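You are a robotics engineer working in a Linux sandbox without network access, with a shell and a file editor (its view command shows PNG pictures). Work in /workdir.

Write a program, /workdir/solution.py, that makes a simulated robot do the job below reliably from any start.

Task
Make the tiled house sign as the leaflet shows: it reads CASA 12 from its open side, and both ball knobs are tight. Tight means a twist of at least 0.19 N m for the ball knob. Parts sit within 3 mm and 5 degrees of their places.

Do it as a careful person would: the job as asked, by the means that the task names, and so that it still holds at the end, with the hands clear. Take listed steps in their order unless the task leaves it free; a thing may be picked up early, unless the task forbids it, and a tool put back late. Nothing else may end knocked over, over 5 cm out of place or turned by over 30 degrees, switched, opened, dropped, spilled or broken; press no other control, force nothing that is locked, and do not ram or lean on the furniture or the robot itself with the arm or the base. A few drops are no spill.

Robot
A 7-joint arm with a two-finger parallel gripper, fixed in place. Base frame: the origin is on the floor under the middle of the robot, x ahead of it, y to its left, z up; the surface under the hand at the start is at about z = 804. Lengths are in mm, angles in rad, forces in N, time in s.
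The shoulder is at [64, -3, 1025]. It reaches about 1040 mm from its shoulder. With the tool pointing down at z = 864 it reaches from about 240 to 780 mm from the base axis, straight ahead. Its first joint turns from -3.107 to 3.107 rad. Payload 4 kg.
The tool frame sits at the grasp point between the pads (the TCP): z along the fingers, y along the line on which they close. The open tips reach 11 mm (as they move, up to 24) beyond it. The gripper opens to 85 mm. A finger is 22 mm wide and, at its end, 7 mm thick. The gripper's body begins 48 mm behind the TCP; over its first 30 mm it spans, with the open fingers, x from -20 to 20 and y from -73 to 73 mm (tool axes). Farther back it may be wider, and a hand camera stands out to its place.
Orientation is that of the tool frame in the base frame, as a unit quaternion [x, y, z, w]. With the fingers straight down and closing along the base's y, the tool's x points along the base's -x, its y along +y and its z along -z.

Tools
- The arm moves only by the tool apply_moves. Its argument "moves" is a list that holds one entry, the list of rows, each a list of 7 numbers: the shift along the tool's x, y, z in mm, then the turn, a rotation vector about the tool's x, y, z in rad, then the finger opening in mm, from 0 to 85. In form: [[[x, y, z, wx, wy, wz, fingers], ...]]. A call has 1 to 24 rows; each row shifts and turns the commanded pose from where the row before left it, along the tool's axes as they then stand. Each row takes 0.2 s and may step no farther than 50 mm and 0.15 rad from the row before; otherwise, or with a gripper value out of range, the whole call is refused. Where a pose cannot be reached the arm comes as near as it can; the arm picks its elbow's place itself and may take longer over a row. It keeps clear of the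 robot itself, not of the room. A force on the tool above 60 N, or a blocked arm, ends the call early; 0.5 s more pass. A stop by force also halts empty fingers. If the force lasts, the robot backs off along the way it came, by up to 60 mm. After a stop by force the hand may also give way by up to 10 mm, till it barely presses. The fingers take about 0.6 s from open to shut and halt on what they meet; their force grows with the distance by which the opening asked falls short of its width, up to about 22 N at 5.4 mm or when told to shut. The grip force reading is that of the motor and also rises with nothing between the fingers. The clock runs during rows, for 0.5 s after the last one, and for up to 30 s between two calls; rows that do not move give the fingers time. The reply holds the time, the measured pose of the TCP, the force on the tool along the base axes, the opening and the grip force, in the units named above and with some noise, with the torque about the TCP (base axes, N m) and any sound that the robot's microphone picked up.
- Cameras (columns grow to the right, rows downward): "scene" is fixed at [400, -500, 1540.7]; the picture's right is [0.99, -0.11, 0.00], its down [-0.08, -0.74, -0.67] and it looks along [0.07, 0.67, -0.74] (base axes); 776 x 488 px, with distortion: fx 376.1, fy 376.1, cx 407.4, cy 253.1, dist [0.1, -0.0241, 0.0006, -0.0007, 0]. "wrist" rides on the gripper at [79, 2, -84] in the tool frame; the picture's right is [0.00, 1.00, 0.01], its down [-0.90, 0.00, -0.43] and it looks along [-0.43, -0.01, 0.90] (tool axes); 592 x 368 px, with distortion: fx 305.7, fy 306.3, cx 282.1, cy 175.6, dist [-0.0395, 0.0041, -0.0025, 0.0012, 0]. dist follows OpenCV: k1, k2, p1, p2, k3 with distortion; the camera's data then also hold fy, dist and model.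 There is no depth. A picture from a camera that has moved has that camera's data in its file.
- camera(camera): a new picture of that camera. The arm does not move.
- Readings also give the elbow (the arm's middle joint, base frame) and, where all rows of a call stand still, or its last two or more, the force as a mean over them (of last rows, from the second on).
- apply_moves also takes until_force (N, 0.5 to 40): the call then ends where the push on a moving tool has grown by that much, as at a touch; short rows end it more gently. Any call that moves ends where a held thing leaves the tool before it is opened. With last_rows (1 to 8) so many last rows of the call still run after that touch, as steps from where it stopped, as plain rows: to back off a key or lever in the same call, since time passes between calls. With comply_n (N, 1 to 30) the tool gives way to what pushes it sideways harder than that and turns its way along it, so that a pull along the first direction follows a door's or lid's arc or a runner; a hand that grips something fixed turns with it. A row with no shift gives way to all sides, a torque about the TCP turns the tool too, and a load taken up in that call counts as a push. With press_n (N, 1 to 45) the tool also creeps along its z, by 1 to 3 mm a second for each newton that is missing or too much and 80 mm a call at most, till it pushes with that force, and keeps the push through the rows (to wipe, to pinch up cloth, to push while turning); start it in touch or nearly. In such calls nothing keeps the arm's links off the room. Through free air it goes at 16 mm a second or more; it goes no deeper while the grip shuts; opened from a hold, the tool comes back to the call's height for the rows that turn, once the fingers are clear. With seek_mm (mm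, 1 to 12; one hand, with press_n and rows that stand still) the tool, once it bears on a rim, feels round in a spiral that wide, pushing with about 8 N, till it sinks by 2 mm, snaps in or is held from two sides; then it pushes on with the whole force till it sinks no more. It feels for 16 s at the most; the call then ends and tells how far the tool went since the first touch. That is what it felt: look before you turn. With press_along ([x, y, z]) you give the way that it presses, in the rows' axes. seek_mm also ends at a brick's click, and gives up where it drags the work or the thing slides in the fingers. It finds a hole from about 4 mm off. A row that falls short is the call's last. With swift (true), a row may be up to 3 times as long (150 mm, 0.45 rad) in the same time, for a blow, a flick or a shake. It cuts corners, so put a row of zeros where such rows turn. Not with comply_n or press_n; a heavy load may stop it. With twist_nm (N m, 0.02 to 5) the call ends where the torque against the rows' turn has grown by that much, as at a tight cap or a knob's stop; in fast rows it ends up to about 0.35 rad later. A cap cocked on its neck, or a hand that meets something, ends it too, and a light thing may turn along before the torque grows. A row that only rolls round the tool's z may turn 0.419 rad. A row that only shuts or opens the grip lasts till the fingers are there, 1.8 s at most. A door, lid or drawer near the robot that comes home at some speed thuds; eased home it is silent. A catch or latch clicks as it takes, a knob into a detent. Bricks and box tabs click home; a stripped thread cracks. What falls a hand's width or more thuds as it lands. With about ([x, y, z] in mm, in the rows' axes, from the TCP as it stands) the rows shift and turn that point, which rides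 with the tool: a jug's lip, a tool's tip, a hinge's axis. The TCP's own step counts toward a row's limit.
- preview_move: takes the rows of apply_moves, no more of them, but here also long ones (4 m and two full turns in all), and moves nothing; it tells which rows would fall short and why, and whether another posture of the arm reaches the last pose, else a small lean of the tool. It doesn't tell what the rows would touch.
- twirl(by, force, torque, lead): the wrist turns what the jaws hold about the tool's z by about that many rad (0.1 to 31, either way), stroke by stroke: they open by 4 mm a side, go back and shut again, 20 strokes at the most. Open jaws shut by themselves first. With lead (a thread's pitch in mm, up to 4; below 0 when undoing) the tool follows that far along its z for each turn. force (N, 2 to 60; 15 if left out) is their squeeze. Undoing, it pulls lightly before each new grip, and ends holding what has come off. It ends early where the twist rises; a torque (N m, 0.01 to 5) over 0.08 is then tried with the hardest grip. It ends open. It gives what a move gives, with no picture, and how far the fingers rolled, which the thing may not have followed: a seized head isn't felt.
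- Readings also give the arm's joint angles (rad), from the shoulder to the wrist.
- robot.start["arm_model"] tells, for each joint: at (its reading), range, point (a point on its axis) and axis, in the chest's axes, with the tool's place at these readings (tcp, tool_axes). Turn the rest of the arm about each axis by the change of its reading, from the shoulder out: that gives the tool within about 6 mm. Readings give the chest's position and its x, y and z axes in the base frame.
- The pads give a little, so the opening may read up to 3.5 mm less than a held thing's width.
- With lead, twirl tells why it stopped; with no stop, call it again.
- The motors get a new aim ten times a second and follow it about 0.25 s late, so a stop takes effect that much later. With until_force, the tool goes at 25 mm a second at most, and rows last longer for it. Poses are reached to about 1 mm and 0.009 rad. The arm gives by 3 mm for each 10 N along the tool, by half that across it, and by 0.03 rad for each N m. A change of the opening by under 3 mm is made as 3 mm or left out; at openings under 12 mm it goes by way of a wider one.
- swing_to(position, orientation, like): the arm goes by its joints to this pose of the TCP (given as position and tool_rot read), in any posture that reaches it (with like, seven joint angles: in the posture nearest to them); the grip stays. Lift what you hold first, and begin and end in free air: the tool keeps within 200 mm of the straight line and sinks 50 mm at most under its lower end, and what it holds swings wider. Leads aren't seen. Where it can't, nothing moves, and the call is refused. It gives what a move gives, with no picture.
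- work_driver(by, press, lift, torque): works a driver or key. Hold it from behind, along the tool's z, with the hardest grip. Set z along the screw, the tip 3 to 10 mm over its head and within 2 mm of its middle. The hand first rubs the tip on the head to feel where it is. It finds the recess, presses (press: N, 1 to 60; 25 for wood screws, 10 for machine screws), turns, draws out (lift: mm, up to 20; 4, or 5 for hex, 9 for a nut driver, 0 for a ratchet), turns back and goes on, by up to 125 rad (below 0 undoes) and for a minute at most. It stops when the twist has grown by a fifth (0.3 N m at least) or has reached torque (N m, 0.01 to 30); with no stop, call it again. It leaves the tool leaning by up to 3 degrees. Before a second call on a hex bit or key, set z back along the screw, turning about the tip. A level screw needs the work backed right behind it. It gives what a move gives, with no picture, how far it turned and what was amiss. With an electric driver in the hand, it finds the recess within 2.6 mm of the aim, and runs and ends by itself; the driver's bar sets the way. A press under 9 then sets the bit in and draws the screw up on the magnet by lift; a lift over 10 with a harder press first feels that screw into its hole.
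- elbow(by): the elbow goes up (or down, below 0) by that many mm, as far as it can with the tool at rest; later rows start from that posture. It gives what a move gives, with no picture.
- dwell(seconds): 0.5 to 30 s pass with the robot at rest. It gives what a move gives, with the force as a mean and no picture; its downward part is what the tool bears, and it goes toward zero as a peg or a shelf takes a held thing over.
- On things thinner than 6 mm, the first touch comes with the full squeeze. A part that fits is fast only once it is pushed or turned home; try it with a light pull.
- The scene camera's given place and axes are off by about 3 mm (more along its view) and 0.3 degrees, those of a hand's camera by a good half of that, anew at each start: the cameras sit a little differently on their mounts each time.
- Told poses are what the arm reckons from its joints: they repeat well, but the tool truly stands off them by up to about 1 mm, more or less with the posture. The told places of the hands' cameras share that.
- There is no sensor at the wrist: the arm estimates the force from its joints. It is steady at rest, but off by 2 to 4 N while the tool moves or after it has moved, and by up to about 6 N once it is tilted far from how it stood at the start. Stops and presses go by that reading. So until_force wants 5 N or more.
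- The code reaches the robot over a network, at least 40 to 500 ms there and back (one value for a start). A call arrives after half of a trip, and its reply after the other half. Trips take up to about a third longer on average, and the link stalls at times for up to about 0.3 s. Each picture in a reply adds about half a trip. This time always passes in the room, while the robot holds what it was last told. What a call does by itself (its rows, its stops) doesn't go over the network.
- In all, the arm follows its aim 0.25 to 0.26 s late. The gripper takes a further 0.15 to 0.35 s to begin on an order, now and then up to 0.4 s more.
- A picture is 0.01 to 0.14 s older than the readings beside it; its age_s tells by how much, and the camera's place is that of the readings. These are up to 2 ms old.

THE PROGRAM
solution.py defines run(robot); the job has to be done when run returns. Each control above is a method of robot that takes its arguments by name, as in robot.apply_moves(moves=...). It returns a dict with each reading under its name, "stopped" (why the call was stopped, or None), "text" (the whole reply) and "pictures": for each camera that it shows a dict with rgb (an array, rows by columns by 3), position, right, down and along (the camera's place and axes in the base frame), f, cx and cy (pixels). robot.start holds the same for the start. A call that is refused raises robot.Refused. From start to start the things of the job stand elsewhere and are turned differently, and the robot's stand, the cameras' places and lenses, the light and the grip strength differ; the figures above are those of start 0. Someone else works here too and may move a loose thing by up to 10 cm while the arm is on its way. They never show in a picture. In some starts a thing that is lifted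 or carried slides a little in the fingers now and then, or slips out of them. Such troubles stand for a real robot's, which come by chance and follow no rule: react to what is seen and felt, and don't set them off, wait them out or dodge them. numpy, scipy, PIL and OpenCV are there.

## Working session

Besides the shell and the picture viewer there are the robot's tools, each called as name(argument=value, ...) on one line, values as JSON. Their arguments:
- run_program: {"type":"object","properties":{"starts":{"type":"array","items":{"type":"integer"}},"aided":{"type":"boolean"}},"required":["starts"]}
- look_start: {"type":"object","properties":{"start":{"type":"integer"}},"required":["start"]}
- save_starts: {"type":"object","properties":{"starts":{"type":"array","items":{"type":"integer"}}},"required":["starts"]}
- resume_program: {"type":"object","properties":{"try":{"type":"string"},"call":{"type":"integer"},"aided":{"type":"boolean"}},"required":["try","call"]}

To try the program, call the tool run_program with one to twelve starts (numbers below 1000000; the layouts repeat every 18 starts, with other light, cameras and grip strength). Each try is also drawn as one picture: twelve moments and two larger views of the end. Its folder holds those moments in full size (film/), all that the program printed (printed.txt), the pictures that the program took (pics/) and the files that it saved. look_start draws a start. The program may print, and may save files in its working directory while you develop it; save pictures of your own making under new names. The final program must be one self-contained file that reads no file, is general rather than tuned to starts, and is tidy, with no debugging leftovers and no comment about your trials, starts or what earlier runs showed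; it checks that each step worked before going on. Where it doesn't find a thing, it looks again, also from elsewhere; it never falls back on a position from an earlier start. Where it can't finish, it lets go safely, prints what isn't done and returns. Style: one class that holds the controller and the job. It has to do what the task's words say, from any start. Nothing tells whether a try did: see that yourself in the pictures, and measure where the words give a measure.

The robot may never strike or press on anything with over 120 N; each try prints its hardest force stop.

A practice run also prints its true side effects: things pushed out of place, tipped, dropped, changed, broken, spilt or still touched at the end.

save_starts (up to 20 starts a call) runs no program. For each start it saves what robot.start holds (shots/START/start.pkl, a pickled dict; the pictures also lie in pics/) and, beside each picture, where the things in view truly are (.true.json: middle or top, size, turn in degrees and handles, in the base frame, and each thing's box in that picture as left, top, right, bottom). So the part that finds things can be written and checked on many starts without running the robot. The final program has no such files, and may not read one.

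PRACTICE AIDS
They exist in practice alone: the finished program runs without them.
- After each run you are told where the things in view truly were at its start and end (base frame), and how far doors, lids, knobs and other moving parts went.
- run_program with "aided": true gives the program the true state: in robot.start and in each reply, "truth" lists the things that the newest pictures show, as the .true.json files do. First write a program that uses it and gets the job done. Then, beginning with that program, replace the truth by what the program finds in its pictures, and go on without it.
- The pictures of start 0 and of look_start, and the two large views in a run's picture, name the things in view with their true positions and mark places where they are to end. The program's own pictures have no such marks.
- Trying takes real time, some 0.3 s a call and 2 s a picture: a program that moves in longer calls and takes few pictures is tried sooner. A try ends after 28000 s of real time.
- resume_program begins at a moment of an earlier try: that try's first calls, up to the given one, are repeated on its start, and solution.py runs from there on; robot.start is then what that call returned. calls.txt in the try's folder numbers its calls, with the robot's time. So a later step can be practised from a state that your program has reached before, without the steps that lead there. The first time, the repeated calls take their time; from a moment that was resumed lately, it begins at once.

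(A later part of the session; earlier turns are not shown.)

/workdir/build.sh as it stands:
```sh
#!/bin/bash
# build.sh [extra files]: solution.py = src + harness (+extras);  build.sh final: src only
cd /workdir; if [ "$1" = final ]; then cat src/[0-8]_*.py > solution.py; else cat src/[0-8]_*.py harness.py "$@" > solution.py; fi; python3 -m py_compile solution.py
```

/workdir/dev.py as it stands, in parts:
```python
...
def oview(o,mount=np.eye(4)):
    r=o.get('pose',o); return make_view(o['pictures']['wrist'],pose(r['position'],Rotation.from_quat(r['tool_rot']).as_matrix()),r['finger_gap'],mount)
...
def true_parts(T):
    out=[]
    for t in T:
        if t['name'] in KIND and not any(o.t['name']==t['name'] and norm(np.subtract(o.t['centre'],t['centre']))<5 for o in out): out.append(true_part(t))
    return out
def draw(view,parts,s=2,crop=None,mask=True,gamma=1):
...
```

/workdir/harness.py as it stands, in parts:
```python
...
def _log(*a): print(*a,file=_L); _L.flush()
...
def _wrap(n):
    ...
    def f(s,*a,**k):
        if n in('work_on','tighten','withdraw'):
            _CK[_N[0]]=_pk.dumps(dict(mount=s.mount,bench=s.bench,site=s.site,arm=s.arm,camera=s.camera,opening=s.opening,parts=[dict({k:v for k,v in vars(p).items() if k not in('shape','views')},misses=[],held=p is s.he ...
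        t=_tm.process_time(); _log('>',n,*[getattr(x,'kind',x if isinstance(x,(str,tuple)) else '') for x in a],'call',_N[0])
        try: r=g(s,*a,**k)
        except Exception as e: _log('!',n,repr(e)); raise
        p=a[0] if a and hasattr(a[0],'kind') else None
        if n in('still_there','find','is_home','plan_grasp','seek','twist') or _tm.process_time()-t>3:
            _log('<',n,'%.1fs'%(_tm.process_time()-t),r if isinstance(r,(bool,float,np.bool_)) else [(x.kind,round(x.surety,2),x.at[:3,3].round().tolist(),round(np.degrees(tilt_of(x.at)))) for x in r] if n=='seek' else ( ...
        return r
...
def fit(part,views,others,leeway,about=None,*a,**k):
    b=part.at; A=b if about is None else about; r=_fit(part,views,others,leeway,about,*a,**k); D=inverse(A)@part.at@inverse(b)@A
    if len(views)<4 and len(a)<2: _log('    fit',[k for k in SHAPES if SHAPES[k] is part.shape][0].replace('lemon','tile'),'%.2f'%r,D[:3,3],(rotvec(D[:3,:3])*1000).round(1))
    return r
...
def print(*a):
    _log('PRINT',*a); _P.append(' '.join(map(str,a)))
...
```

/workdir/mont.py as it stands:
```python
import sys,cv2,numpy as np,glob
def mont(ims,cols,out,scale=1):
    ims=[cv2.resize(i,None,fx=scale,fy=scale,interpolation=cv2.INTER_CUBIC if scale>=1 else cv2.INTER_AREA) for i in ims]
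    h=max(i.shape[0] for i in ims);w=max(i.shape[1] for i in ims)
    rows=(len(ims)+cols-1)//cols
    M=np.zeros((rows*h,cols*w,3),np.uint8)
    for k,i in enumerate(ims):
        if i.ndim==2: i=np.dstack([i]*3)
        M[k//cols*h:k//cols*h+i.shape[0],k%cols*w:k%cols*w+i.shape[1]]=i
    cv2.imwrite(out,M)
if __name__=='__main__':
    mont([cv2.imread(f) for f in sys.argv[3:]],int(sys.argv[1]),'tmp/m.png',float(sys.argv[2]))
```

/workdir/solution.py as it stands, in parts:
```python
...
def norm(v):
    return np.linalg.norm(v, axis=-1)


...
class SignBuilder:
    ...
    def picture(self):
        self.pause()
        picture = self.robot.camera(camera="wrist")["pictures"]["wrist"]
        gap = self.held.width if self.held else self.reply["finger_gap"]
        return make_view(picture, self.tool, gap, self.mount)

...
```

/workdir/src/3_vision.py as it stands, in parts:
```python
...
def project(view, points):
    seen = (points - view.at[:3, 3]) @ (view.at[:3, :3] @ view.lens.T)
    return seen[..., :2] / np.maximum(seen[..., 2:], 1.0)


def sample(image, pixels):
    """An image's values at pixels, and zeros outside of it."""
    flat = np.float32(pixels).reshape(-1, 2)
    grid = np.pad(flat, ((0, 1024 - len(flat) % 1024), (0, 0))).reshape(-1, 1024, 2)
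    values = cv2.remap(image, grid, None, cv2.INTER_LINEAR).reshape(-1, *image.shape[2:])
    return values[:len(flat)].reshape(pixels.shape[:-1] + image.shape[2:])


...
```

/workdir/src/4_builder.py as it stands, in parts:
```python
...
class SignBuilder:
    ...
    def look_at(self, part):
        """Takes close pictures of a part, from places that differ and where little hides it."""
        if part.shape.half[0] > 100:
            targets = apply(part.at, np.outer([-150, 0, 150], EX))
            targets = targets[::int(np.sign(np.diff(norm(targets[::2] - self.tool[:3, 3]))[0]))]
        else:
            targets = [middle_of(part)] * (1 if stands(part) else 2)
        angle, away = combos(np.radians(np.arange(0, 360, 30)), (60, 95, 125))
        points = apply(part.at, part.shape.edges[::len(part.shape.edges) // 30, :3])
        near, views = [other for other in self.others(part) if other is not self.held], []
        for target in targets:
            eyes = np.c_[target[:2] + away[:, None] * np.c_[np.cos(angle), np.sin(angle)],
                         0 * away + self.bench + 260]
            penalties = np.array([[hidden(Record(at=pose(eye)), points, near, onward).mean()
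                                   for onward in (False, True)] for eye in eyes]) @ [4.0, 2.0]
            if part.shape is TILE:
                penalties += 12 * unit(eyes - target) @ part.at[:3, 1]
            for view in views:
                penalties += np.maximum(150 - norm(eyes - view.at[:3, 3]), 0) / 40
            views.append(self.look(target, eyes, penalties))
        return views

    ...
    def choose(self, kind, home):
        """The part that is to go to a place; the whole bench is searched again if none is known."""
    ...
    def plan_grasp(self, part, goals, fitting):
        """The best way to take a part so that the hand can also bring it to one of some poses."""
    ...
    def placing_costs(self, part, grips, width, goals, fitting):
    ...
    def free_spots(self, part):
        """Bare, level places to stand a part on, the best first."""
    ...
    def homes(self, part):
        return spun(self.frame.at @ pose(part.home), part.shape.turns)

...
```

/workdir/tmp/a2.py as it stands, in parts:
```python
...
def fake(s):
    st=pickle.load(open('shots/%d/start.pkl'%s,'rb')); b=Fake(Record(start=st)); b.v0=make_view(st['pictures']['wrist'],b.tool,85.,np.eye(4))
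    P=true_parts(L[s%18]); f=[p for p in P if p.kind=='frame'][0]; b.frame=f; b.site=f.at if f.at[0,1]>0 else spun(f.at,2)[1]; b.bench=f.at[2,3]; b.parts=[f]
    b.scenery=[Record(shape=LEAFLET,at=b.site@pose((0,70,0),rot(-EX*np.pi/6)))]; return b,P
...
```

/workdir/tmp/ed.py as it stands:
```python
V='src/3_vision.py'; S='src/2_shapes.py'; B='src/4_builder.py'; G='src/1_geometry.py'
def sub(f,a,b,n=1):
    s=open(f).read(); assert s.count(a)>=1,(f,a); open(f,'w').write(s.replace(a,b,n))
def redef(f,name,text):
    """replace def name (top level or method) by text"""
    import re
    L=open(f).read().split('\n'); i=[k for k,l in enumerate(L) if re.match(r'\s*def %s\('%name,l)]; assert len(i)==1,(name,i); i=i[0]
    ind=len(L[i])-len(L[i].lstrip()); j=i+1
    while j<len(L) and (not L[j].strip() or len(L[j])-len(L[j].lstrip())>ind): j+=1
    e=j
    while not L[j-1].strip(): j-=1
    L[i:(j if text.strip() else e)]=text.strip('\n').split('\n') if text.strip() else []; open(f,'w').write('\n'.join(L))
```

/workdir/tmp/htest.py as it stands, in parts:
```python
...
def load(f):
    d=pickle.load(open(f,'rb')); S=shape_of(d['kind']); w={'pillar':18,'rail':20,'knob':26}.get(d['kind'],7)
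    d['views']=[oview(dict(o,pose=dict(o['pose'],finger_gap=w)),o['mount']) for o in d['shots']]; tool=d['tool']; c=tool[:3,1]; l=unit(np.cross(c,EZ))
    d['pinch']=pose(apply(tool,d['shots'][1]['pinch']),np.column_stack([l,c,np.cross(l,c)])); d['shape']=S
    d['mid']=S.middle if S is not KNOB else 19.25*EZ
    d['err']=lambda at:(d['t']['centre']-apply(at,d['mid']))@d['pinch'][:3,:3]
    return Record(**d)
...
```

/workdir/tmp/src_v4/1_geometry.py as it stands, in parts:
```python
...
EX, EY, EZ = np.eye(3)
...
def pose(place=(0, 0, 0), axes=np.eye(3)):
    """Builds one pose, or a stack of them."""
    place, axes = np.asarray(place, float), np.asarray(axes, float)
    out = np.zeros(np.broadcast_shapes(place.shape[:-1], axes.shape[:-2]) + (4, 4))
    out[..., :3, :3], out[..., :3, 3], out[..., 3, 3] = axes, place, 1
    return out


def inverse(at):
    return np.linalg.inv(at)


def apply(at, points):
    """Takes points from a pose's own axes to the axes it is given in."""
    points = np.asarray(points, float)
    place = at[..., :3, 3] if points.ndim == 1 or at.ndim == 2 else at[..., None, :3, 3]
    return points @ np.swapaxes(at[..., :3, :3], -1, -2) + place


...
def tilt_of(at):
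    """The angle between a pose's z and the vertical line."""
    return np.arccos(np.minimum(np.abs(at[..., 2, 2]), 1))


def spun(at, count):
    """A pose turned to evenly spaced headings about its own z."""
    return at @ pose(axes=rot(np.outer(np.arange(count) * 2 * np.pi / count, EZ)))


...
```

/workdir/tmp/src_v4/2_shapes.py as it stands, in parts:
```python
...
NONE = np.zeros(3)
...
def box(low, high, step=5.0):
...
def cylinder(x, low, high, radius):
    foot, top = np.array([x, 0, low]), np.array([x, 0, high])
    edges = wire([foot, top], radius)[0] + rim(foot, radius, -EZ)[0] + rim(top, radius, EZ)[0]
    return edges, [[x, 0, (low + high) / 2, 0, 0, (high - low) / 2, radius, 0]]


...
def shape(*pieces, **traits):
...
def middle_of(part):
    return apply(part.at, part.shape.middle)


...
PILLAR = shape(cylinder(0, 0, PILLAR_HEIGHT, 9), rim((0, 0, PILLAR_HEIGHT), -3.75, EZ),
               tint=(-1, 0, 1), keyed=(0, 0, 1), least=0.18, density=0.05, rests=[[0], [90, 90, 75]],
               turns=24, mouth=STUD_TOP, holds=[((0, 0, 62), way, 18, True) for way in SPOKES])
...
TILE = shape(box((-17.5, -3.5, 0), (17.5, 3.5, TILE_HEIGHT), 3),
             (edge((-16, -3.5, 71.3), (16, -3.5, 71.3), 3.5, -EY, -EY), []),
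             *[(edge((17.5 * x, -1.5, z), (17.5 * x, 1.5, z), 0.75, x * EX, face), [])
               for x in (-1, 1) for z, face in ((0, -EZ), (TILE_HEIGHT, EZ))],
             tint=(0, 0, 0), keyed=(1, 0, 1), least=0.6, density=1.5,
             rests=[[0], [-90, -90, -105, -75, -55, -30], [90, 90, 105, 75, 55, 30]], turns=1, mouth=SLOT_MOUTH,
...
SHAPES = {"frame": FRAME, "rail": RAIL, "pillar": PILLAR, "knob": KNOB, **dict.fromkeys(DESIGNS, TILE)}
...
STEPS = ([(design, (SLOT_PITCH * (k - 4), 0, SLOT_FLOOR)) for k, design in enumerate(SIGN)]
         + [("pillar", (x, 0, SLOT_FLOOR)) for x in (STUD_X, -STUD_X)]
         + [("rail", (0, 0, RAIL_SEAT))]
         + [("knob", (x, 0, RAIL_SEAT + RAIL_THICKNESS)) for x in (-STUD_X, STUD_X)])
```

run_program(starts=[6,13,0,9,16,17], aided=true)

```text
start 6: the program crashed; ended at 0 s after 0 calls; force stops 0; side effects: none; picture: runs/023_start6/film.png
truly, at the start (base frame, mm): sign frame middle [701.0, 59.0, 856.0], turned -87.0 degrees; letter s tile middle [649.0, 419.0, 852.0], turned -83.0 degrees; lemon tile middle [553.0, 424.0, 852.0], turned -70.0 degrees; number one tile middle [640.0, 354.0, 852.0], turned 92.0 degrees; letter a tile middle [641.0, 484.0, 852.0], turned -83.0 degrees; flower tile middle [700.0, -357.0, 852.0], turned 93.0 degrees; pillar middle [472.0, 459.0, 853.0], turned -147.0 degrees; letter a tile middle [672.0, -238.0, 852.0], turned 78.0 degrees; number two tile middle [596.0, -230.0, 852.0], turned -74.0 degrees; lemon tile middle [697.0, -291.0, 852.0], turned 93.0 degrees; letter c tile middle [562.0, 474.0, 852.0], turned 97.0 degrees; pillar middle [520.0, -261.0, 853.0], turned -77.0 degrees; top rail middle [585.0, 72.0, 844.0], turned -84.0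 degrees; ball knob middle [524.0, 269.0, 818.0], turned 143.0 degrees; ball knob middle [738.0, -180.0, 819.0], turned 152.0 degrees; rail rest middle [541.0, 38.0, 815.0], turned -105.0 degrees
truly, at the end (base frame, mm): sign frame middle [701.0, 59.0, 856.0], turned -87.0 degrees; letter s tile middle [649.0, 419.0, 852.0], turned -83.0 degrees; lemon tile middle [553.0, 424.0, 852.0], turned -70.0 degrees; number one tile middle [640.0, 354.0, 852.0], turned 92.0 degrees; letter a tile middle [641.0, 484.0, 852.0], turned -83.0 degrees; flower tile middle [700.0, -357.0, 852.0], turned 93.0 degrees; pillar middle [472.0, 459.0, 853.0], turned -147.0 degrees; letter a tile middle [672.0, -238.0, 852.0], turned 78.0 degrees; number two tile middle [596.0, -230.0, 852.0], turned -74.0 degrees; lemon tile middle [697.0, -291.0, 852.0], turned 93.0 degrees; letter c tile middle [562.0, 474.0, 852.0], turned 97.0 degrees; pillar middle [520.0, -261.0, 853.0], turned -77.0 degrees; top rail middle [585.0, 72.0, 844.0], turned -84.0 degrees; ball knob middle [524.0, 269.0, 818.0], turned 143.0 degrees; ball knob middle [738.0, -180.0, 819.0], turned 152.0 degrees; rail rest middle [541.0, 38.0, 815.0], turned -105.0 degrees

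Traceback (most recent call last):
  File "solution.py", line 1405, in run
    try: _main(_R(robot))
         ~~~~~^^^^^^^^^^^
  File "solution.py", line 1403, in _main
    _B[0]=SignBuilder(robot); _B[0].build()
                              ~~~~~~~~~~~^^
  File "solution.py", line 1333, in build
    if self.persist("survey", 3, self.survey):
       ~~~~~~~~~~~~^^^^^^^^^^^^^^^^^^^^^^^^^^
  File "solution.py", line 1322, in persist
    if action(*arguments):
       ~~~~~~^^^^^^^^^^^^
  File "solution.py", line 1370, in f
    t=_tm.process_time(); _log('>',n,*[getattr(x,'kind',x if isinstance(x,(str,tuple)) else '') for x in a],'call',_N[0])
                          ~~~~^^^^^^^^^^^^^^^^^^^^^^^^^^^^^^^^^^^^^^^^^^^^^^^^^^^^^^^^^^^^^^^^^^^^^^^^^^^^^^^^^^^^^^^^^^^
  File "solution.py", line 1348, in _log
    def _log(*a): print(*a,file=_L); _L.flush()
                  ~~~~~^^^^^^^^^^^^
TypeError: print() got an unexpected keyword argument 'file'

During handling of the above exception, another exception occurred:

Traceback (most recent call last):
  File "solution.py", line 1406, in run
    except Exception: print(_tb.format_exc()[-900:]); _log(_tb.format_exc())
                      ~~~~~^^^^^^^^^^^^^^^^^^^^^^^^^
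  File "solution.py", line 1400, in print
    _log('PRINT',*a); _P.append(' '.join(map(str,a)))
    ~~~~^^^^^^^^^^^^
  File "solution.py", line 1348, in _log
    def _log(*a): print(*a,file=_L); _L.flush()
                  ~~~~~^^^^^^^^^^^^
TypeError: print() got an unexpected keyword argument 'file'

During handling of the above exception, another exception occurred:

Traceback (most recent call last):
  File "solution.py", line 1409, in run
    _pk.dump(_S,open('shots.pkl','wb')); _pk.dump(_CK,open('ck.pkl','wb')); _log('cpu',_tm.process_time()); _L.close()
                                                                            ~~~~^^^^^^^^^^^^^^^^^^^^^^^^^^
  File "solution.py", line 1348, in _log
    def _log(*a): print(*a,file=_L); _L.flush()
                  ~~~~~^^^^^^^^^^^^
TypeError: print() got an unexpected keyword argument 'file'

start 13: the program crashed; ended at 0 s after 0 calls; force stops 0; side effects: none; picture: runs/023_start13/film.png
truly, at the start (base frame, mm): sign frame middle [584.0, 81.0, 859.0], turned -80.0 degrees; letter s tile middle [611.0, -272.0, 854.0], turned 118.0 degrees; lemon tile middle [424.0, 457.0, 854.0], turned -84.0 degrees; number one tile middle [492.0, 400.0, 854.0], turned 93.0 degrees; letter a tile middle [484.0, 469.0, 854.0], turned 101.0 degrees; flower tile middle [530.0, -220.0, 854.0], turned 119.0 degrees; pillar middle [375.0, 416.0, 855.0], turned -122.0 degrees; letter a tile middle [575.0, -208.0, 854.0], turned 117.0 degrees; number two tile middle [443.0, 395.0, 854.0], turned -81.0 degrees; lemon tile middle [489.0, 340.0, 854.0], turned 93.0 degrees; letter c tile middle [634.0, -327.0, 854.0], turned 120.0 degrees; pillar middle [442.0, -271.0, 855.0], turned -127.0 degrees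; top rail middle [374.0, 55.0, 819.0], turned -89.0 degrees; ball knob middle [375.0, 468.0, 829.0], turned -130.0 degrees; ball knob middle [555.0, -327.0, 829.0], turned 46.0 degrees; left tile rack middle [430.0, 391.0, 824.0], turned -84.0 degrees
truly, at the end (base frame, mm): sign frame middle [584.0, 81.0, 859.0], turned -80.0 degrees; letter s tile middle [611.0, -272.0, 854.0], turned 118.0 degrees; lemon tile middle [424.0, 457.0, 854.0], turned -84.0 degrees; number one tile middle [492.0, 400.0, 854.0], turned 93.0 degrees; letter a tile middle [484.0, 469.0, 854.0], turned 101.0 degrees; flower tile middle [530.0, -220.0, 854.0], turned 119.0 degrees; pillar middle [375.0, 416.0, 855.0], turned -122.0 degrees; letter a tile middle [575.0, -208.0, 854.0], turned 117.0 degrees; number two tile middle [443.0, 395.0, 854.0], turned -81.0 degrees; lemon tile middle [489.0, 340.0, 854.0], turned 93.0 degrees; letter c tile middle [634.0, -327.0, 854.0], turned 120.0 degrees; pillar middle [442.0, -271.0, 855.0], turned -127.0 degrees; top rail middle [374.0, 55.0, 819.0], turned -89.0 degrees; ball knob middle [375.0, 468.0, 829.0], turned -130.0 degrees; ball knob middle [555.0, -327.0, 829.0], turned 46.0 degrees; left tile rack middle [430.0, 391.0, 824.0], turned -84.0 degrees

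Traceback (most recent call last):
  File "solution.py", line 1405, in run
    try: _main(_R(robot))
         ~~~~~^^^^^^^^^^^
  File "solution.py", line 1403, in _main
    _B[0]=SignBuilder(robot); _B[0].build()
                              ~~~~~~~~~~~^^
  File "solution.py", line 1333, in build
    if self.persist("survey", 3, self.survey):
       ~~~~~~~~~~~~^^^^^^^^^^^^^^^^^^^^^^^^^^
  File "solution.py", line 1322, in persist
    if action(*arguments):
       ~~~~~~^^^^^^^^^^^^
  File "solution.py", line 1370, in f
    t=_tm.process_time(); _log('>',n,*[getattr(x,'kind',x if isinstance(x,(str,tuple)) else '') for x in a],'call',_N[0])
                          ~~~~^^^^^^^^^^^^^^^^^^^^^^^^^^^^^^^^^^^^^^^^^^^^^^^^^^^^^^^^^^^^^^^^^^^^^^^^^^^^^^^^^^^^^^^^^^^
  File "solution.py", line 1348, in _log
    def _log(*a): print(*a,file=_L); _L.flush()
                  ~~~~~^^^^^^^^^^^^
TypeError: print() got an unexpected keyword argument 'file'

During handling of the above exception, another exception occurred:

Traceback (most recent call last):
  File "solution.py", line 1406, in run
    except Exception: print(_tb.format_exc()[-900:]); _log(_tb.format_exc())
                      ~~~~~^^^^^^^^^^^^^^^^^^^^^^^^^
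  File "solution.py", line 1400, in print
    _log('PRINT',*a); _P.append(' '.join(map(str,a)))
    ~~~~^^^^^^^^^^^^
  File "solution.py", line 1348, in _log
    def _log(*a): print(*a,file=_L); _L.flush()
                  ~~~~~^^^^^^^^^^^^
TypeError: print() got an unexpected keyword argument 'file'

During handling of the above exception, another exception occurred:

Traceback (most recent call last):
  File "solution.py", line 1409, in run
    _pk.dump(_S,open('shots.pkl','wb')); _pk.dump(_CK,open('ck.pkl','wb')); _log('cpu',_tm.process_time()); _L.close()
                                                                            ~~~~^^^^^^^^^^^^^^^^^^^^^^^^^^
  File "solution.py", line 1348, in _log
    def _log(*a): print(*a,file=_L); _L.flush()
                  ~~~~~^^^^^^^^^^^^
TypeError: print() got an unexpected keyword argument 'file'

start 0: the program crashed; ended at 0 s after 0 calls; force stops 0; side effects: none; picture: runs/023_start0/film.png
truly, at the start (base frame, mm): sign frame middle [596.0, 167.0, 854.0], turned -83.0 degrees; letter s tile middle [443.0, 562.0, 850.0], turned 113.0 degrees; lemon tile middle [593.0, -281.0, 850.0], turned -80.0 degrees; number one tile middle [569.0, -159.0, 850.0], turned -80.0 degrees; letter a tile middle [614.0, -233.0, 850.0], turned -85.0 degrees; flower tile middle [519.0, 510.0, 850.0], turned -81.0 degrees; pillar middle [333.0, 508.0, 850.0], turned -15.0 degrees; letter a tile middle [413.0, 511.0, 850.0], turned 104.0 degrees; number two tile middle [483.0, 566.0, 850.0], turned -99.0 degrees; lemon tile middle [495.0, 439.0, 850.0], turned 96.0 degrees; letter c tile middle [499.0, -178.0, 850.0], turned 107.0 degrees; pillar middle [443.0, -210.0, 850.0], turned -154.0 degrees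; top rail middle [416.0, 124.0, 839.0], turned 96.0 degrees; ball knob middle [402.0, 425.0, 825.0], turned 51.0 degrees; ball knob middle [432.0, -171.0, 825.0], turned -72.0 degrees; left tile rack middle [428.0, 501.0, 819.0], turned -84.0 degrees
truly, at the end (base frame, mm): sign frame middle [596.0, 167.0, 854.0], turned -83.0 degrees; letter s tile middle [443.0, 562.0, 850.0], turned 113.0 degrees; lemon tile middle [593.0, -281.0, 850.0], turned -80.0 degrees; number one tile middle [569.0, -159.0, 850.0], turned -80.0 degrees; letter a tile middle [614.0, -233.0, 850.0], turned -85.0 degrees; flower tile middle [519.0, 510.0, 850.0], turned -81.0 degrees; pillar middle [333.0, 508.0, 850.0], turned -15.0 degrees; letter a tile middle [413.0, 511.0, 850.0], turned 104.0 degrees; number two tile middle [483.0, 566.0, 850.0], turned -99.0 degrees; lemon tile middle [495.0, 439.0, 850.0], turned 96.0 degrees; letter c tile middle [499.0, -178.0, 850.0], turned 107.0 degrees; pillar middle [443.0, -210.0, 850.0], turned -154.0 degrees; top rail middle [416.0, 124.0, 839.0], turned 96.0 degrees; ball knob middle [402.0, 425.0, 825.0], turned 51.0 degrees; ball knob middle [432.0, -171.0, 825.0], turned -72.0 degrees; left tile rack middle [428.0, 501.0, 819.0], turned -84.0 degrees

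Traceback (most recent call last):
  File "solution.py", line 1405, in run
    try: _main(_R(robot))
         ~~~~~^^^^^^^^^^^
  File "solution.py", line 1403, in _main
    _B[0]=SignBuilder(robot); _B[0].build()
                              ~~~~~~~~~~~^^
  File "solution.py", line 1333, in build
    if self.persist("survey", 3, self.survey):
       ~~~~~~~~~~~~^^^^^^^^^^^^^^^^^^^^^^^^^^
  File "solution.py", line 1322, in persist
    if action(*arguments):
       ~~~~~~^^^^^^^^^^^^
  File "solution.py", line 1370, in f
    t=_tm.process_time(); _log('>',n,*[getattr(x,'kind',x if isinstance(x,(str,tuple)) else '') for x in a],'call',_N[0])
                          ~~~~^^^^^^^^^^^^^^^^^^^^^^^^^^^^^^^^^^^^^^^^^^^^^^^^^^^^^^^^^^^^^^^^^^^^^^^^^^^^^^^^^^^^^^^^^^^
  File "solution.py", line 1348, in _log
    def _log(*a): print(*a,file=_L); _L.flush()
                  ~~~~~^^^^^^^^^^^^
TypeError: print() got an unexpected keyword argument 'file'

During handling of the above exception, another exception occurred:

Traceback (most recent call last):
  File "solution.py", line 1406, in run
    except Exception: print(_tb.format_exc()[-900:]); _log(_tb.format_exc())
                      ~~~~~^^^^^^^^^^^^^^^^^^^^^^^^^
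  File "solution.py", line 1400, in print
    _log('PRINT',*a); _P.append(' '.join(map(str,a)))
    ~~~~^^^^^^^^^^^^
  File "solution.py", line 1348, in _log
    def _log(*a): print(*a,file=_L); _L.flush()
                  ~~~~~^^^^^^^^^^^^
TypeError: print() got an unexpected keyword argument 'file'

During handling of the above exception, another exception occurred:

Traceback (most recent call last):
  File "solution.py", line 1409, in run
    _pk.dump(_S,open('shots.pkl','wb')); _pk.dump(_CK,open('ck.pkl','wb')); _log('cpu',_tm.process_time()); _L.close()
                                                                            ~~~~^^^^^^^^^^^^^^^^^^^^^^^^^^
  File "solution.py", line 1348, in _log
    def _log(*a): print(*a,file=_L); _L.flush()
                  ~~~~~^^^^^^^^^^^^
TypeError: print() got an unexpected keyword argument 'file'

start 9: the program crashed; ended at 0 s after 0 calls; force stops 0; side effects: none; picture: runs/023_start9/film.png
truly, at the start (base frame, mm): sign frame middle [605.0, 122.0, 858.0], turned -83.0 degrees; letter s tile middle [474.0, 465.0, 853.0], turned -70.0 degrees; lemon tile middle [617.0, -240.0, 853.0], turned -81.0 degrees; number one tile middle [631.0, -295.0, 853.0], turned -94.0 degrees; letter a tile middle [543.0, 429.0, 853.0], turned 125.0 degrees; flower tile middle [626.0, -153.0, 853.0], turned -105.0 degrees; pillar middle [363.0, 444.0, 854.0], turned -161.0 degrees; letter a tile middle [546.0, -158.0, 853.0], turned 80.0 degrees; number two tile middle [541.0, 483.0, 853.0], turned -69.0 degrees; lemon tile middle [459.0, 515.0, 853.0], turned -75.0 degrees; letter c tile middle [503.0, 535.0, 853.0], turned 114.0 degrees; pillar middle [480.0, -162.0, 854.0], turned 174.0 degrees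; top rail middle [466.0, 106.0, 843.0], turned 108.0 degrees; ball knob middle [517.0, 593.0, 822.0], turned 176.0 degrees; ball knob middle [443.0, -190.0, 822.0], turned -116.0 degrees; left tile rack middle [466.0, 455.0, 823.0], turned -69.0 degrees
truly, at the end (base frame, mm): sign frame middle [605.0, 122.0, 858.0], turned -83.0 degrees; letter s tile middle [474.0, 465.0, 853.0], turned -70.0 degrees; lemon tile middle [617.0, -240.0, 853.0], turned -81.0 degrees; number one tile middle [631.0, -295.0, 853.0], turned -94.0 degrees; letter a tile middle [543.0, 429.0, 853.0], turned 125.0 degrees; flower tile middle [626.0, -153.0, 853.0], turned -105.0 degrees; pillar middle [363.0, 444.0, 854.0], turned -161.0 degrees; letter a tile middle [546.0, -158.0, 853.0], turned 80.0 degrees; number two tile middle [541.0, 483.0, 853.0], turned -69.0 degrees; lemon tile middle [459.0, 515.0, 853.0], turned -75.0 degrees; letter c tile middle [503.0, 535.0, 853.0], turned 114.0 degrees; pillar middle [480.0, -162.0, 854.0], turned 174.0 degrees; top rail middle [466.0, 106.0, 843.0], turned 108.0 degrees; ball knob middle [517.0, 593.0, 822.0], turned 176.0 degrees; ball knob middle [443.0, -190.0, 822.0], turned -116.0 degrees; left tile rack middle [466.0, 455.0, 823.0], turned -69.0 degrees

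Traceback (most recent call last):
  File "solution.py", line 1405, in run
    try: _main(_R(robot))
         ~~~~~^^^^^^^^^^^
  File "solution.py", line 1403, in _main
    _B[0]=SignBuilder(robot); _B[0].build()
                              ~~~~~~~~~~~^^
  File "solution.py", line 1333, in build
    if self.persist("survey", 3, self.survey):
       ~~~~~~~~~~~~^^^^^^^^^^^^^^^^^^^^^^^^^^
  File "solution.py", line 1322, in persist
    if action(*arguments):
       ~~~~~~^^^^^^^^^^^^
  File "solution.py", line 1370, in f
    t=_tm.process_time(); _log('>',n,*[getattr(x,'kind',x if isinstance(x,(str,tuple)) else '') for x in a],'call',_N[0])
                          ~~~~^^^^^^^^^^^^^^^^^^^^^^^^^^^^^^^^^^^^^^^^^^^^^^^^^^^^^^^^^^^^^^^^^^^^^^^^^^^^^^^^^^^^^^^^^^^
  File "solution.py", line 1348, in _log
    def _log(*a): print(*a,file=_L); _L.flush()
                  ~~~~~^^^^^^^^^^^^
TypeError: print() got an unexpected keyword argument 'file'

During handling of the above exception, another exception occurred:

Traceback (most recent call last):
  File "solution.py", line 1406, in run
    except Exception: print(_tb.format_exc()[-900:]); _log(_tb.format_exc())
                      ~~~~~^^^^^^^^^^^^^^^^^^^^^^^^^
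  File "solution.py", line 1400, in print
    _log('PRINT',*a); _P.append(' '.join(map(str,a)))
    ~~~~^^^^^^^^^^^^
  File "solution.py", line 1348, in _log
    def _log(*a): print(*a,file=_L); _L.flush()
                  ~~~~~^^^^^^^^^^^^
TypeError: print() got an unexpected keyword argument 'file'

During handling of the above exception, another exception occurred:

Traceback (most recent call last):
  File "solution.py", line 1409, in run
    _pk.dump(_S,open('shots.pkl','wb')); _pk.dump(_CK,open('ck.pkl','wb')); _log('cpu',_tm.process_time()); _L.close()
                                                                            ~~~~^^^^^^^^^^^^^^^^^^^^^^^^^^
  File "solution.py", line 1348, in _log
    def _log(*a): print(*a,file=_L); _L.flush()
                  ~~~~~^^^^^^^^^^^^
TypeError: print() got an unexpected keyword argument 'file'

start 16: the program crashed; ended at 0 s after 0 calls; force stops 0; side effects: none; picture: runs/023_start16/film.png
truly, at the start (base frame, mm): sign frame middle [662.0, -21.0, 845.0], turned -91.0 degrees; letter s tile middle [581.0, 337.0, 840.0], turned -65.0 degrees; lemon tile middle [590.0, -426.0, 840.0], turned -94.0 degrees; number one tile middle [656.0, 434.0, 840.0], turned -67.0 degrees; letter a tile middle [661.0, 350.0, 840.0], turned 113.0 degrees; flower tile middle [610.0, -371.0, 840.0], turned 85.0 degrees; pillar middle [502.0, 379.0, 841.0], turned 126.0 degrees; letter a tile middle [599.0, -325.0, 840.0], turned 82.0 degrees; number two tile middle [536.0, -298.0, 840.0], turned -94.0 degrees; lemon tile middle [668.0, 295.0, 840.0], turned 86.0 degrees; letter c tile middle [616.0, 413.0, 840.0], turned 88.0 degrees; pillar middle [435.0, -335.0, 841.0], turned -5.0 degrees; top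 rail middle [496.0, -7.0, 834.0], turned 78.0 degrees; ball knob middle [589.0, 285.0, 815.0], turned -156.0 degrees; ball knob middle [553.0, -422.0, 815.0], turned 172.0 degrees; left tile rack middle [602.0, 354.0, 810.0], turned -83.0 degrees
truly, at the end (base frame, mm): sign frame middle [662.0, -21.0, 845.0], turned -91.0 degrees; letter s tile middle [581.0, 337.0, 840.0], turned -65.0 degrees; lemon tile middle [590.0, -426.0, 840.0], turned -94.0 degrees; number one tile middle [656.0, 434.0, 840.0], turned -67.0 degrees; letter a tile middle [661.0, 350.0, 840.0], turned 113.0 degrees; flower tile middle [610.0, -371.0, 840.0], turned 85.0 degrees; pillar middle [502.0, 379.0, 841.0], turned 126.0 degrees; letter a tile middle [599.0, -325.0, 840.0], turned 82.0 degrees; number two tile middle [536.0, -298.0, 840.0], turned -94.0 degrees; lemon tile middle [668.0, 295.0, 840.0], turned 86.0 degrees; letter c tile middle [616.0, 413.0, 840.0], turned 88.0 degrees; pillar middle [435.0, -335.0, 841.0], turned -5.0 degrees; top rail middle [496.0, -7.0, 834.0], turned 78.0 degrees; ball knob middle [589.0, 285.0, 815.0], turned -156.0 degrees; ball knob middle [553.0, -422.0, 815.0], turned 172.0 degrees; left tile rack middle [602.0, 354.0, 810.0], turned -83.0 degrees

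Traceback (most recent call last):
  File "solution.py", line 1405, in run
    try: _main(_R(robot))
         ~~~~~^^^^^^^^^^^
  File "solution.py", line 1403, in _main
    _B[0]=SignBuilder(robot); _B[0].build()
                              ~~~~~~~~~~~^^
  File "solution.py", line 1333, in build
    if self.persist("survey", 3, self.survey):
       ~~~~~~~~~~~~^^^^^^^^^^^^^^^^^^^^^^^^^^
  File "solution.py", line 1322, in persist
    if action(*arguments):
       ~~~~~~^^^^^^^^^^^^
  File "solution.py", line 1370, in f
    t=_tm.process_time(); _log('>',n,*[getattr(x,'kind',x if isinstance(x,(str,tuple)) else '') for x in a],'call',_N[0])
                          ~~~~^^^^^^^^^^^^^^^^^^^^^^^^^^^^^^^^^^^^^^^^^^^^^^^^^^^^^^^^^^^^^^^^^^^^^^^^^^^^^^^^^^^^^^^^^^^
  File "solution.py", line 1348, in _log
    def _log(*a): print(*a,file=_L); _L.flush()
                  ~~~~~^^^^^^^^^^^^
TypeError: print() got an unexpected keyword argument 'file'

During handling of the above exception, another exception occurred:

Traceback (most recent call last):
  File "solution.py", line 1406, in run
    except Exception: print(_tb.format_exc()[-900:]); _log(_tb.format_exc())
                      ~~~~~^^^^^^^^^^^^^^^^^^^^^^^^^
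  File "solution.py", line 1400, in print
    _log('PRINT',*a); _P.append(' '.join(map(str,a)))
    ~~~~^^^^^^^^^^^^
  File "solution.py", line 1348, in _log
    def _log(*a): print(*a,file=_L); _L.flush()
                  ~~~~~^^^^^^^^^^^^
TypeError: print() got an unexpected keyword argument 'file'

During handling of the above exception, another exception occurred:

Traceback (most recent call last):
  File "solution.py", line 1409, in run
    _pk.dump(_S,open('shots.pkl','wb')); _pk.dump(_CK,open('ck.pkl','wb')); _log('cpu',_tm.process_time()); _L.close()
                                                                            ~~~~^^^^^^^^^^^^^^^^^^^^^^^^^^
  File "solution.py", line 1348, in _log
    def _log(*a): print(*a,file=_L); _L.flush()
                  ~~~~~^^^^^^^^^^^^
TypeError: print() got an unexpected keyword argument 'file'

start 17: the program crashed; ended at 0 s after 0 calls; force stops 0; side effects: none; picture: runs/023_start17/film.png
truly, at the start (base frame, mm): sign frame middle [607.0, 53.0, 859.0], turned -97.0 degrees; letter s tile middle [556.0, 414.0, 855.0], turned 102.0 degrees; lemon tile middle [519.0, -324.0, 855.0], turned 81.0 degrees; number one tile middle [566.0, -263.0, 855.0], turned -107.0 degrees; letter a tile middle [558.0, 485.0, 855.0], turned 83.0 degrees; flower tile middle [634.0, 431.0, 855.0], turned -78.0 degrees; pillar middle [461.0, 451.0, 856.0], turned 27.0 degrees; letter a tile middle [620.0, 496.0, 855.0], turned -77.0 degrees; number two tile middle [511.0, -389.0, 855.0], turned 83.0 degrees; lemon tile middle [503.0, -237.0, 855.0], turned -103.0 degrees; letter c tile middle [632.0, 360.0, 855.0], turned 89.0 degrees; pillar middle [416.0, -257.0, 856.0], turned -30.0 degrees; top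 rail middle [441.0, 89.0, 838.0], turned 103.0 degrees; ball knob middle [517.0, 397.0, 830.0], turned 142.0 degrees; ball knob middle [594.0, -336.0, 821.0], turned -61.0 degrees; right tile rack middle [471.0, -304.0, 824.0], turned -106.0 degrees
truly, at the end (base frame, mm): sign frame middle [607.0, 53.0, 859.0], turned -97.0 degrees; letter s tile middle [556.0, 414.0, 855.0], turned 102.0 degrees; lemon tile middle [519.0, -324.0, 855.0], turned 81.0 degrees; number one tile middle [566.0, -263.0, 855.0], turned -107.0 degrees; letter a tile middle [558.0, 485.0, 855.0], turned 83.0 degrees; flower tile middle [634.0, 431.0, 855.0], turned -78.0 degrees; pillar middle [461.0, 451.0, 856.0], turned 27.0 degrees; letter a tile middle [620.0, 496.0, 855.0], turned -77.0 degrees; number two tile middle [511.0, -389.0, 855.0], turned 83.0 degrees; lemon tile middle [503.0, -237.0, 855.0], turned -103.0 degrees; letter c tile middle [632.0, 360.0, 855.0], turned 89.0 degrees; pillar middle [416.0, -257.0, 856.0], turned -30.0 degrees; top rail middle [441.0, 89.0, 838.0], turned 103.0 degrees; ball knob middle [517.0, 397.0, 830.0], turned 142.0 degrees; ball knob middle [594.0, -336.0, 821.0], turned -61.0 degrees; right tile rack middle [471.0, -304.0, 824.0], turned -106.0 degrees

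Traceback (most recent call last):
  File "solution.py", line 1405, in run
    try: _main(_R(robot))
         ~~~~~^^^^^^^^^^^
  File "solution.py", line 1403, in _main
    _B[0]=SignBuilder(robot); _B[0].build()
                              ~~~~~~~~~~~^^
  File "solution.py", line 1333, in build
    if self.persist("survey", 3, self.survey):
       ~~~~~~~~~~~~^^^^^^^^^^^^^^^^^^^^^^^^^^
  File "solution.py", line 1322, in persist
    if action(*arguments):
       ~~~~~~^^^^^^^^^^^^
  File "solution.py", line 1370, in f
    t=_tm.process_time(); _log('>',n,*[getattr(x,'kind',x if isinstance(x,(str,tuple)) else '') for x in a],'call',_N[0])
                          ~~~~^^^^^^^^^^^^^^^^^^^^^^^^^^^^^^^^^^^^^^^^^^^^^^^^^^^^^^^^^^^^^^^^^^^^^^^^^^^^^^^^^^^^^^^^^^^
  File "solution.py", line 1348, in _log
    def _log(*a): print(*a,file=_L); _L.flush()
                  ~~~~~^^^^^^^^^^^^
TypeError: print() got an unexpected keyword argument 'file'

During handling of the above exception, another exception occurred:

Traceback (most recent call last):
  File "solution.py", line 1406, in run
    except Exception: print(_tb.format_exc()[-900:]); _log(_tb.format_exc())
                      ~~~~~^^^^^^^^^^^^^^^^^^^^^^^^^
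  File "solution.py", line 1400, in print
    _log('PRINT',*a); _P.append(' '.join(map(str,a)))
    ~~~~^^^^^^^^^^^^
  File "solution.py", line 1348, in _log
    def _log(*a): print(*a,file=_L); _L.flush()
                  ~~~~~^^^^^^^^^^^^
TypeError: print() got an unexpected keyword argument 'file'

During handling of the above exception, another exception occurred:

Traceback (most recent call last):
  File "solution.py", line 1409, in run
    _pk.dump(_S,open('shots.pkl','wb')); _pk.dump(_CK,open('ck.pkl','wb')); _log('cpu',_tm.process_time()); _L.close()
                                                                            ~~~~^^^^^^^^^^^^^^^^^^^^^^^^^^
  File "solution.py", line 1348, in _log
    def _log(*a): print(*a,file=_L); _L.flush()
                  ~~~~~^^^^^^^^^^^^
TypeError: print() got an unexpected keyword argument 'file'
```

```bash
cd /workdir && rm -rf runs/023_*; sed -i "s/def _log(\*a): print(\*a,file=_L)/def _log(*a): __import__('builtins').print(*a,file=_L)/" harness.py && cat > tmp/smoke.py <<'E'
# dummy robot: ideal motion, grey pictures; with 'job' the vision is replaced by truth so that all handling code runs
import pickle,runpy,os,sys,numpy as np
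from scipy.spatial.transform import Rotation
st=pickle.load(open('/workdir/shots/%s/start.pkl'%sys.argv[1],'rb')); os.makedirs('/workdir/tmp/sm',exist_ok=True)
G={}; exec(open('/workdir/dev.py').read(),G); L=pickle.load(open('tmp/layouts.pkl','rb')); os.chdir('/workdir/tmp/sm'); exec(compile(open('/workdir/solution.py').read(),'/workdir/solution.py','exec'),G)
class Refused(Exception): pass
class R:
    start=st; Refused=Refused
    def __init__(s): s.T=G['pose'](st['position'],Rotation.from_quat(st['tool_rot']).as_matrix()); s.g=85; s.arm=G['measure_arm'](st)
    def o(s,**k): return {**st,'position':s.T[:3,3].round(1).tolist(),'tool_rot':Rotation.from_matrix(s.T[:3,:3]).as_quat(),'finger_gap':s.g,'stopped':None,'text':'','joint angles':(G['posture'](s.arm,s.T)-(s.g>30)*.009).round(3).tolist(),**k}
    def apply_moves(s,moves,**k):
        for r in moves[0]:
            assert np.linalg.norm(r[:3])<=50 and np.linalg.norm(r[3:6])<=.15,r
            s.T=s.T@G['pose'](r[:3],G['rot'](r[3:6])); s.g=r[6] or next((w for w in (7,18,20,26,5,35) if s.g-w in(0,16,12)),s.g-8)
        return s.o()
    def swing_to(s,position,orientation,like): s.T=G['pose'](position,Rotation.from_quat(orientation).as_matrix()); return s.o()
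    def dwell(s,seconds): return s.o()
    def twirl(s,**k): return s.o(stopped='x')
    def camera(s,camera): return s.o()
if 'job' in sys.argv:
    B=G['SignBuilder']; P=G['true_parts'](L[int(sys.argv[1])%18])
    for p in P: vars(p).update(home=None,misses=[],named=True,tight=False,shape=G['SHAPES'][p.kind],surety=1)
    def survey(s):
        s.parts=P; s.frame=P[0]; s.site=P[0].at; s.bench=P[0].at[2,3]; s.views=[s.picture()]; return True
    B.survey=survey; B.still_there=lambda *a:True; G['fit']=lambda *a:1; B.measure_grip=lambda *a:0
G['run'](R())
E
./build.sh && time python3 tmp/smoke.py 0 && time python3 tmp/smoke.py 9 job
```

```text
lemon: it is not under the hand x1; lemon: it is no longer where it was x3; lemon: the hand cannot get at it x7; lemon: list index out of range x1; Not done: lemon, C, A, S, A, flower, 1,  x1
  while steps and self.persist(steps[0][0], 20, self.work_on, *steps[0]):
                    ~~~~~~~~~~~~^^^^^^^^^^^^^^^^^^^^^^^^^^^^^^^^^^^^^^^^^^
  File "/workdir/solution.py", line 1322, in persist
    if action(*arguments):
       ~~~~~~^^^^^^^^^^^^
  File "/workdir/solution.py", line 1371, in f
    try: r=g(s,*a,**k)
           ~^^^^^^^^^^
  File "/workdir/solution.py", line 1290, in work_on
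    if not self.find(part):
           ~~~~~~~~~^^^^^^
  File "/workdir/solution.py", line 1371, in f
    try: r=g(s,*a,**k)
           ~^^^^^^^^^^
  File "/workdir/solution.py", line 999, in find
    views = self.look_at(part)
  File "/workdir/solution.py", line 873, in look_at
    targets = targets[::int(np.sign(np.diff(norm(targets[::2] - self.tool[:3, 3]))[0]))]
              ~~~~~~~^^^^^^^^^^^^^^^^^^^^^^^^^^^^^^^^^^^^^^^^^^^^^^^^^^^^^^^^^^^^^^^^^^^
ValueError: slice step cannot be zero
 x1
real	4m43.819s
user	7m29.612s
sys	0m7.807s

real	0m8.561s
user	0m7.977s
sys	0m0.463s
```

```bash
cd /workdir && python3 - <<'E'
exec(open('tmp/ed.py').read())
sub(B,'''            targets = apply(part.at, np.outer([-150, 0, 150], EX))
            targets = targets[::int(np.sign(np.diff(norm(targets[::2] - self.tool[:3, 3]))[0]))]
''','''            nearer = np.copysign(150, apply(inverse(part.at), self.tool[:3, 3])[0])
            targets = apply(part.at, np.outer([nearer, 0, -nearer], EX))
''')
sub('harness.py',"_log('!',n,repr(e)); raise","_log('!',n,repr(e),'' if isinstance(e,RuntimeError) else _tb.format_exc()[-500:]); raise")
sub('harness.py',"[k for k in SHAPES if SHAPES[k] is part.shape][0]","([k for k in SHAPES if SHAPES[k] is part.shape]+['back'])[0]")
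E
./build.sh; python3 tmp/smoke.py 9 job;  python3 tmp/smoke.py 6 job; grep -n "_P\b\|_S\b\|_L\b" src/*
```

```text
The sign is finished. x1
knob: the hand cannot get at it x20; Not done: knob x1
```

```bash
cd /workdir && cat > tmp/a4.py <<'E'
__name__='x'; exec(open('/workdir/tmp/a2.py').read())
def built(s):
    b,P=fake(s); b.parts=[b.frame]+[Record(kind=k,shape=SHAPES[k],at=b.frame.at@pose(h),home=h) for k,h in STEPS[:12]]; K=[p for p in P if p.kind=='knob']
    for k in K: k.misses=[]; k.home=None
    b.parts+=K; b.joints=np.array([0,.6,0,1.2,0,1.3,0]); return b,K
if len(sys.argv)>1:
  for s in eval(sys.argv[1]):
    b,K=built(s); out=[]
    for _,h in STEPS[12:]:
        k=b.choose('knob',h); k.home=h; goals=np.vstack([spun(pose(x),24) for x in b.free_spots(k)])
        try:
            p=b.plan_grasp(k,goals[:24],False); g=inverse(p.tool)@k.at; c=b.placing_costs(k,g,26,goals,False)
            out.append('%s cost %.1f tilt %d->%d'%(apply(inverse(b.site),middle_of(k)).round(),p.cost,np.degrees(tilt_of(p.tool)),np.degrees(tilt_of(goals[c.argmin()]@inverse(g)))))
        except RuntimeError as e: out.append('%s NONE'%apply(inverse(b.site),middle_of(k)).round())
        k.at=goals[0]
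        try: p=b.plan_grasp(k,b.homes(k),True); out.append('fit %.1f'%p.cost)
        except RuntimeError as e: out.append('fit NONE r=%d'%norm((b.homes(k)[0,:3,3]-b.arm.shoulder)[:2]))
        k.at=b.homes(k)[0]
    print(s,*out)
E
python3 tmp/a4.py 'range(18)'; grep -E '^[<>!] (work|plan|stand|tight)' tmp/sm/log.txt | grep -A12 -m1 'work_on knob' | cut -c1-80
```

```text
0 [-275. -157.   21.] cost 3.4 tilt 19->71 fit 0.5 [ 317. -210.   21.] cost 3.5 tilt 19->71 fit 0.4
1 [-240.  -41.   20.] cost 4.3 tilt 0->89 fit 0.6 [363. -56.  20.] cost 3.3 tilt 19->71 fit 0.4
2 [ 375. -212.   13.] cost 2.9 tilt 18->61 fit 0.4 [-264. -146.   13.] cost 4.1 tilt 31->71 fit 0.6
3 [-264. -214.   14.] cost 4.0 tilt 28->71 fit 0.4 [ 423. -130.   21.] cost 3.4 tilt 23->66 fit 0.4
4 [-231. -165.   20.] cost 3.4 tilt 19->71 fit 0.4 [ 418. -199.   20.] cost 3.4 tilt 19->71 fit 0.4
5 [-331. -197.   20.] cost 3.4 tilt 19->71 fit 0.5 [ 449. -103.   13.] cost 2.6 tilt 11->66 fit 0.5
6 [-224. -162.   13.] cost 2.7 tilt 19->57 fit 1.0 [235.  28.  13.] NONE fit 0.6
7 [-253. -176.   20.] cost 3.9 tilt 25->71 fit 0.5 [ 408. -192.   20.] cost 3.2 tilt 19->71 fit 0.4
8 [-304.  -62.   20.] cost 3.3 tilt 19->71 fit 0.4 [434. -75.  20.] cost 3.5 tilt 19->71 fit 0.4
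9 [-485.  -29.   13.] cost 5.6 tilt 21->85 fit 0.5 [ 286. -204.   13.] cost 5.3 tilt 13->90 fit 0.4
10 [-388.  -56.   21.] cost 3.0 tilt 19->71 fit 0.4 [ 409. -194.   21.] cost 3.4 tilt 19->71 fit 0.4
11 [-229. -202.   21.] cost 3.5 tilt 19->71 fit 0.4 [453. -52.  21.] cost 3.5 tilt 19->71 fit 0.4
12 [-457. -230.   13.] cost 2.8 tilt 19->57 fit 0.4 [309. -62.  20.] cost 3.4 tilt 19->71 fit 0.4
13 [-422. -143.   20.] cost 3.3 tilt 19->71 fit 0.4 [402. -96.  20.] cost 3.6 tilt 14->75 fit 0.4
14 [-295.  -65.   13.] cost 3.4 tilt 23->66 fit 0.4 [ 425. -166.   21.] cost 3.5 tilt 19->71 fit 0.4
15 [-240. -179.   13.] cost 3.5 tilt 19->71 fit 0.4 [258. -69.  21.] cost 3.4 tilt 23->66 fit 0.4
16 [-311.  -81.   20.] cost 3.3 tilt 19->71 fit 0.5 [ 396. -101.   20.] cost 3.3 tilt 19->71 fit 0.5
17 [-336. -128.   21.] cost 3.6 tilt 14->75 fit 0.5 [391.  29.  13.] cost 2.7 tilt 17->61 fit 0.4
> work_on knob (-196.0, 0, 87.5) call 351
> stand_up knob call 357
> plan_grasp knob   call 357
< plan_grasp 1.0s (np.float64(2.3), 16, 'tilt', 15)
> work_on knob (-196.0, 0, 87.5) call 383
> plan_grasp knob   call 390
< plan_grasp 0.4s (np.float64(0.9), 16, 'tilt', 0)
> tighten knob call 411
> work_on knob (-196.0, 0, 87.5) call 428
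> work_on knob (196.0, 0, 87.5) call 435
> stand_up knob call 441
> plan_grasp knob   call 441
! plan_grasp RuntimeError('the hand cannot get at it') 
```

```bash
cd /workdir && cat > tmp/a5.py <<'E'
exec(open('/workdir/dev.py').read())
S=pickle.load(open('runs/022_start6/shots.pkl','rb')); M=S[-1]['mount']
T=[p for p in true_parts(sum([o['truth'] for o in S[:15]],[]))]
H=shape(box((-22,-8,0),(22,8,14),2)); Pg=shape(cylinder(0,0,22,3))
P=[Record(shape=H if p.shape is TILE else Pg,at=p.at) for p in T if p.shape is TILE or p.shape is PILLAR]
ims=[]; c=[p for p in T if p.kind=='1'][0].at[:3,3]
for k in range(66,76):
    v=oview(S[k],M)
    if sample(v.free,project(v,c))>.5 and norm(c-v.at[:3,3])<400: ims.append(draw(v,P,4,(c+[-40,40,0],600,500),mask=False))
mont(ims[:3],3,'tmp/m.png')
E
python3 tmp/a5.py
```

```text
Traceback (most recent call last):
  File "/workdir/tmp/a5.py", line 9, in <module>
    if sample(v.free,project(v,c))>.5 and norm(c-v.at[:3,3])<400: ims.append(draw(v,P,4,(c+[-40,40,0],600,500),mask=False))
                                                                             ~~~~^^^^^^^^^^^^^^^^^^^^^^^^^^^^^^^^^^^^^^^^^
  File "<string>", line 26, in draw
  File "src/3_vision.py", line 82, in find_edges
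    strength *= np.where(side[:, None] * (change @ part.shape.tint) > 0.02, 0.1, 1.0)
                                                   ^^^^^^^^^^^^^^^
AttributeError: 'types.SimpleNamespace' object has no attribute 'tint'
```

View /workdir/tmp/m.png

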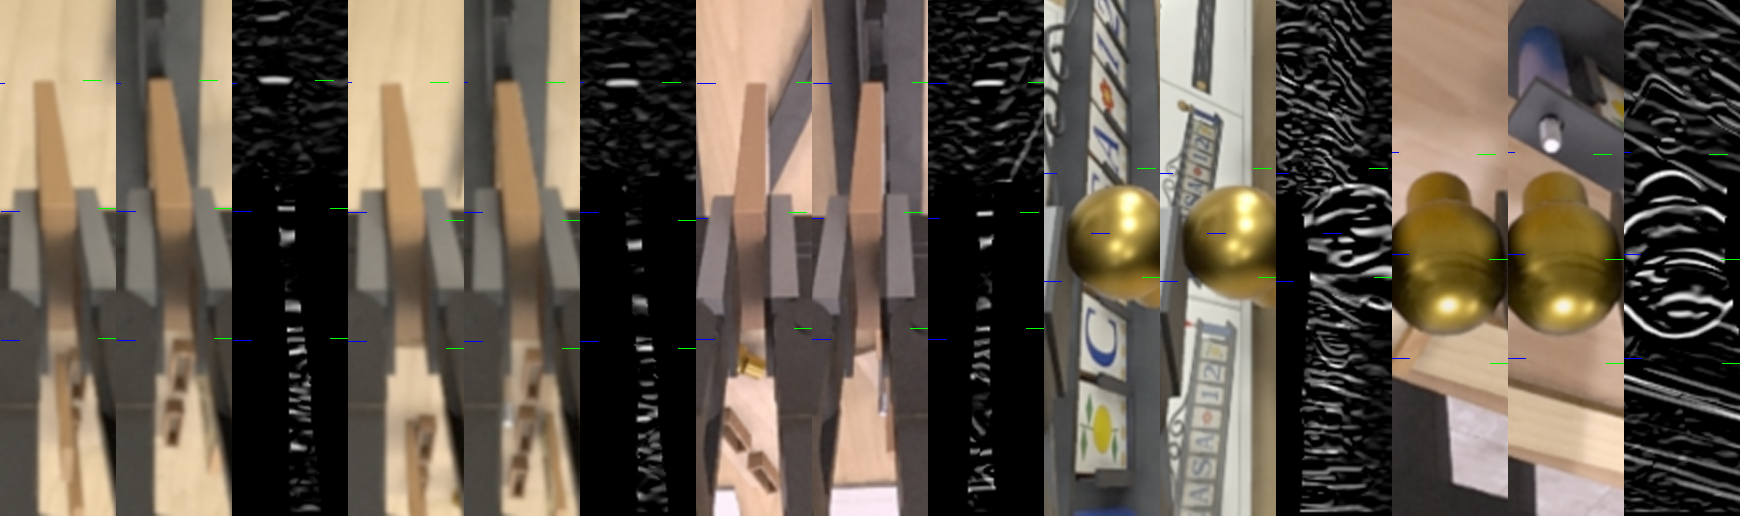

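```bash
cd /workdir && sed -i 's/14),2))/14),2),tint=NONE)/; s/22,3))/22,3),tint=NONE)/' tmp/a5.py && rm tmp/m.png && python3 tmp/a5.py
```

```text
(no output)
```

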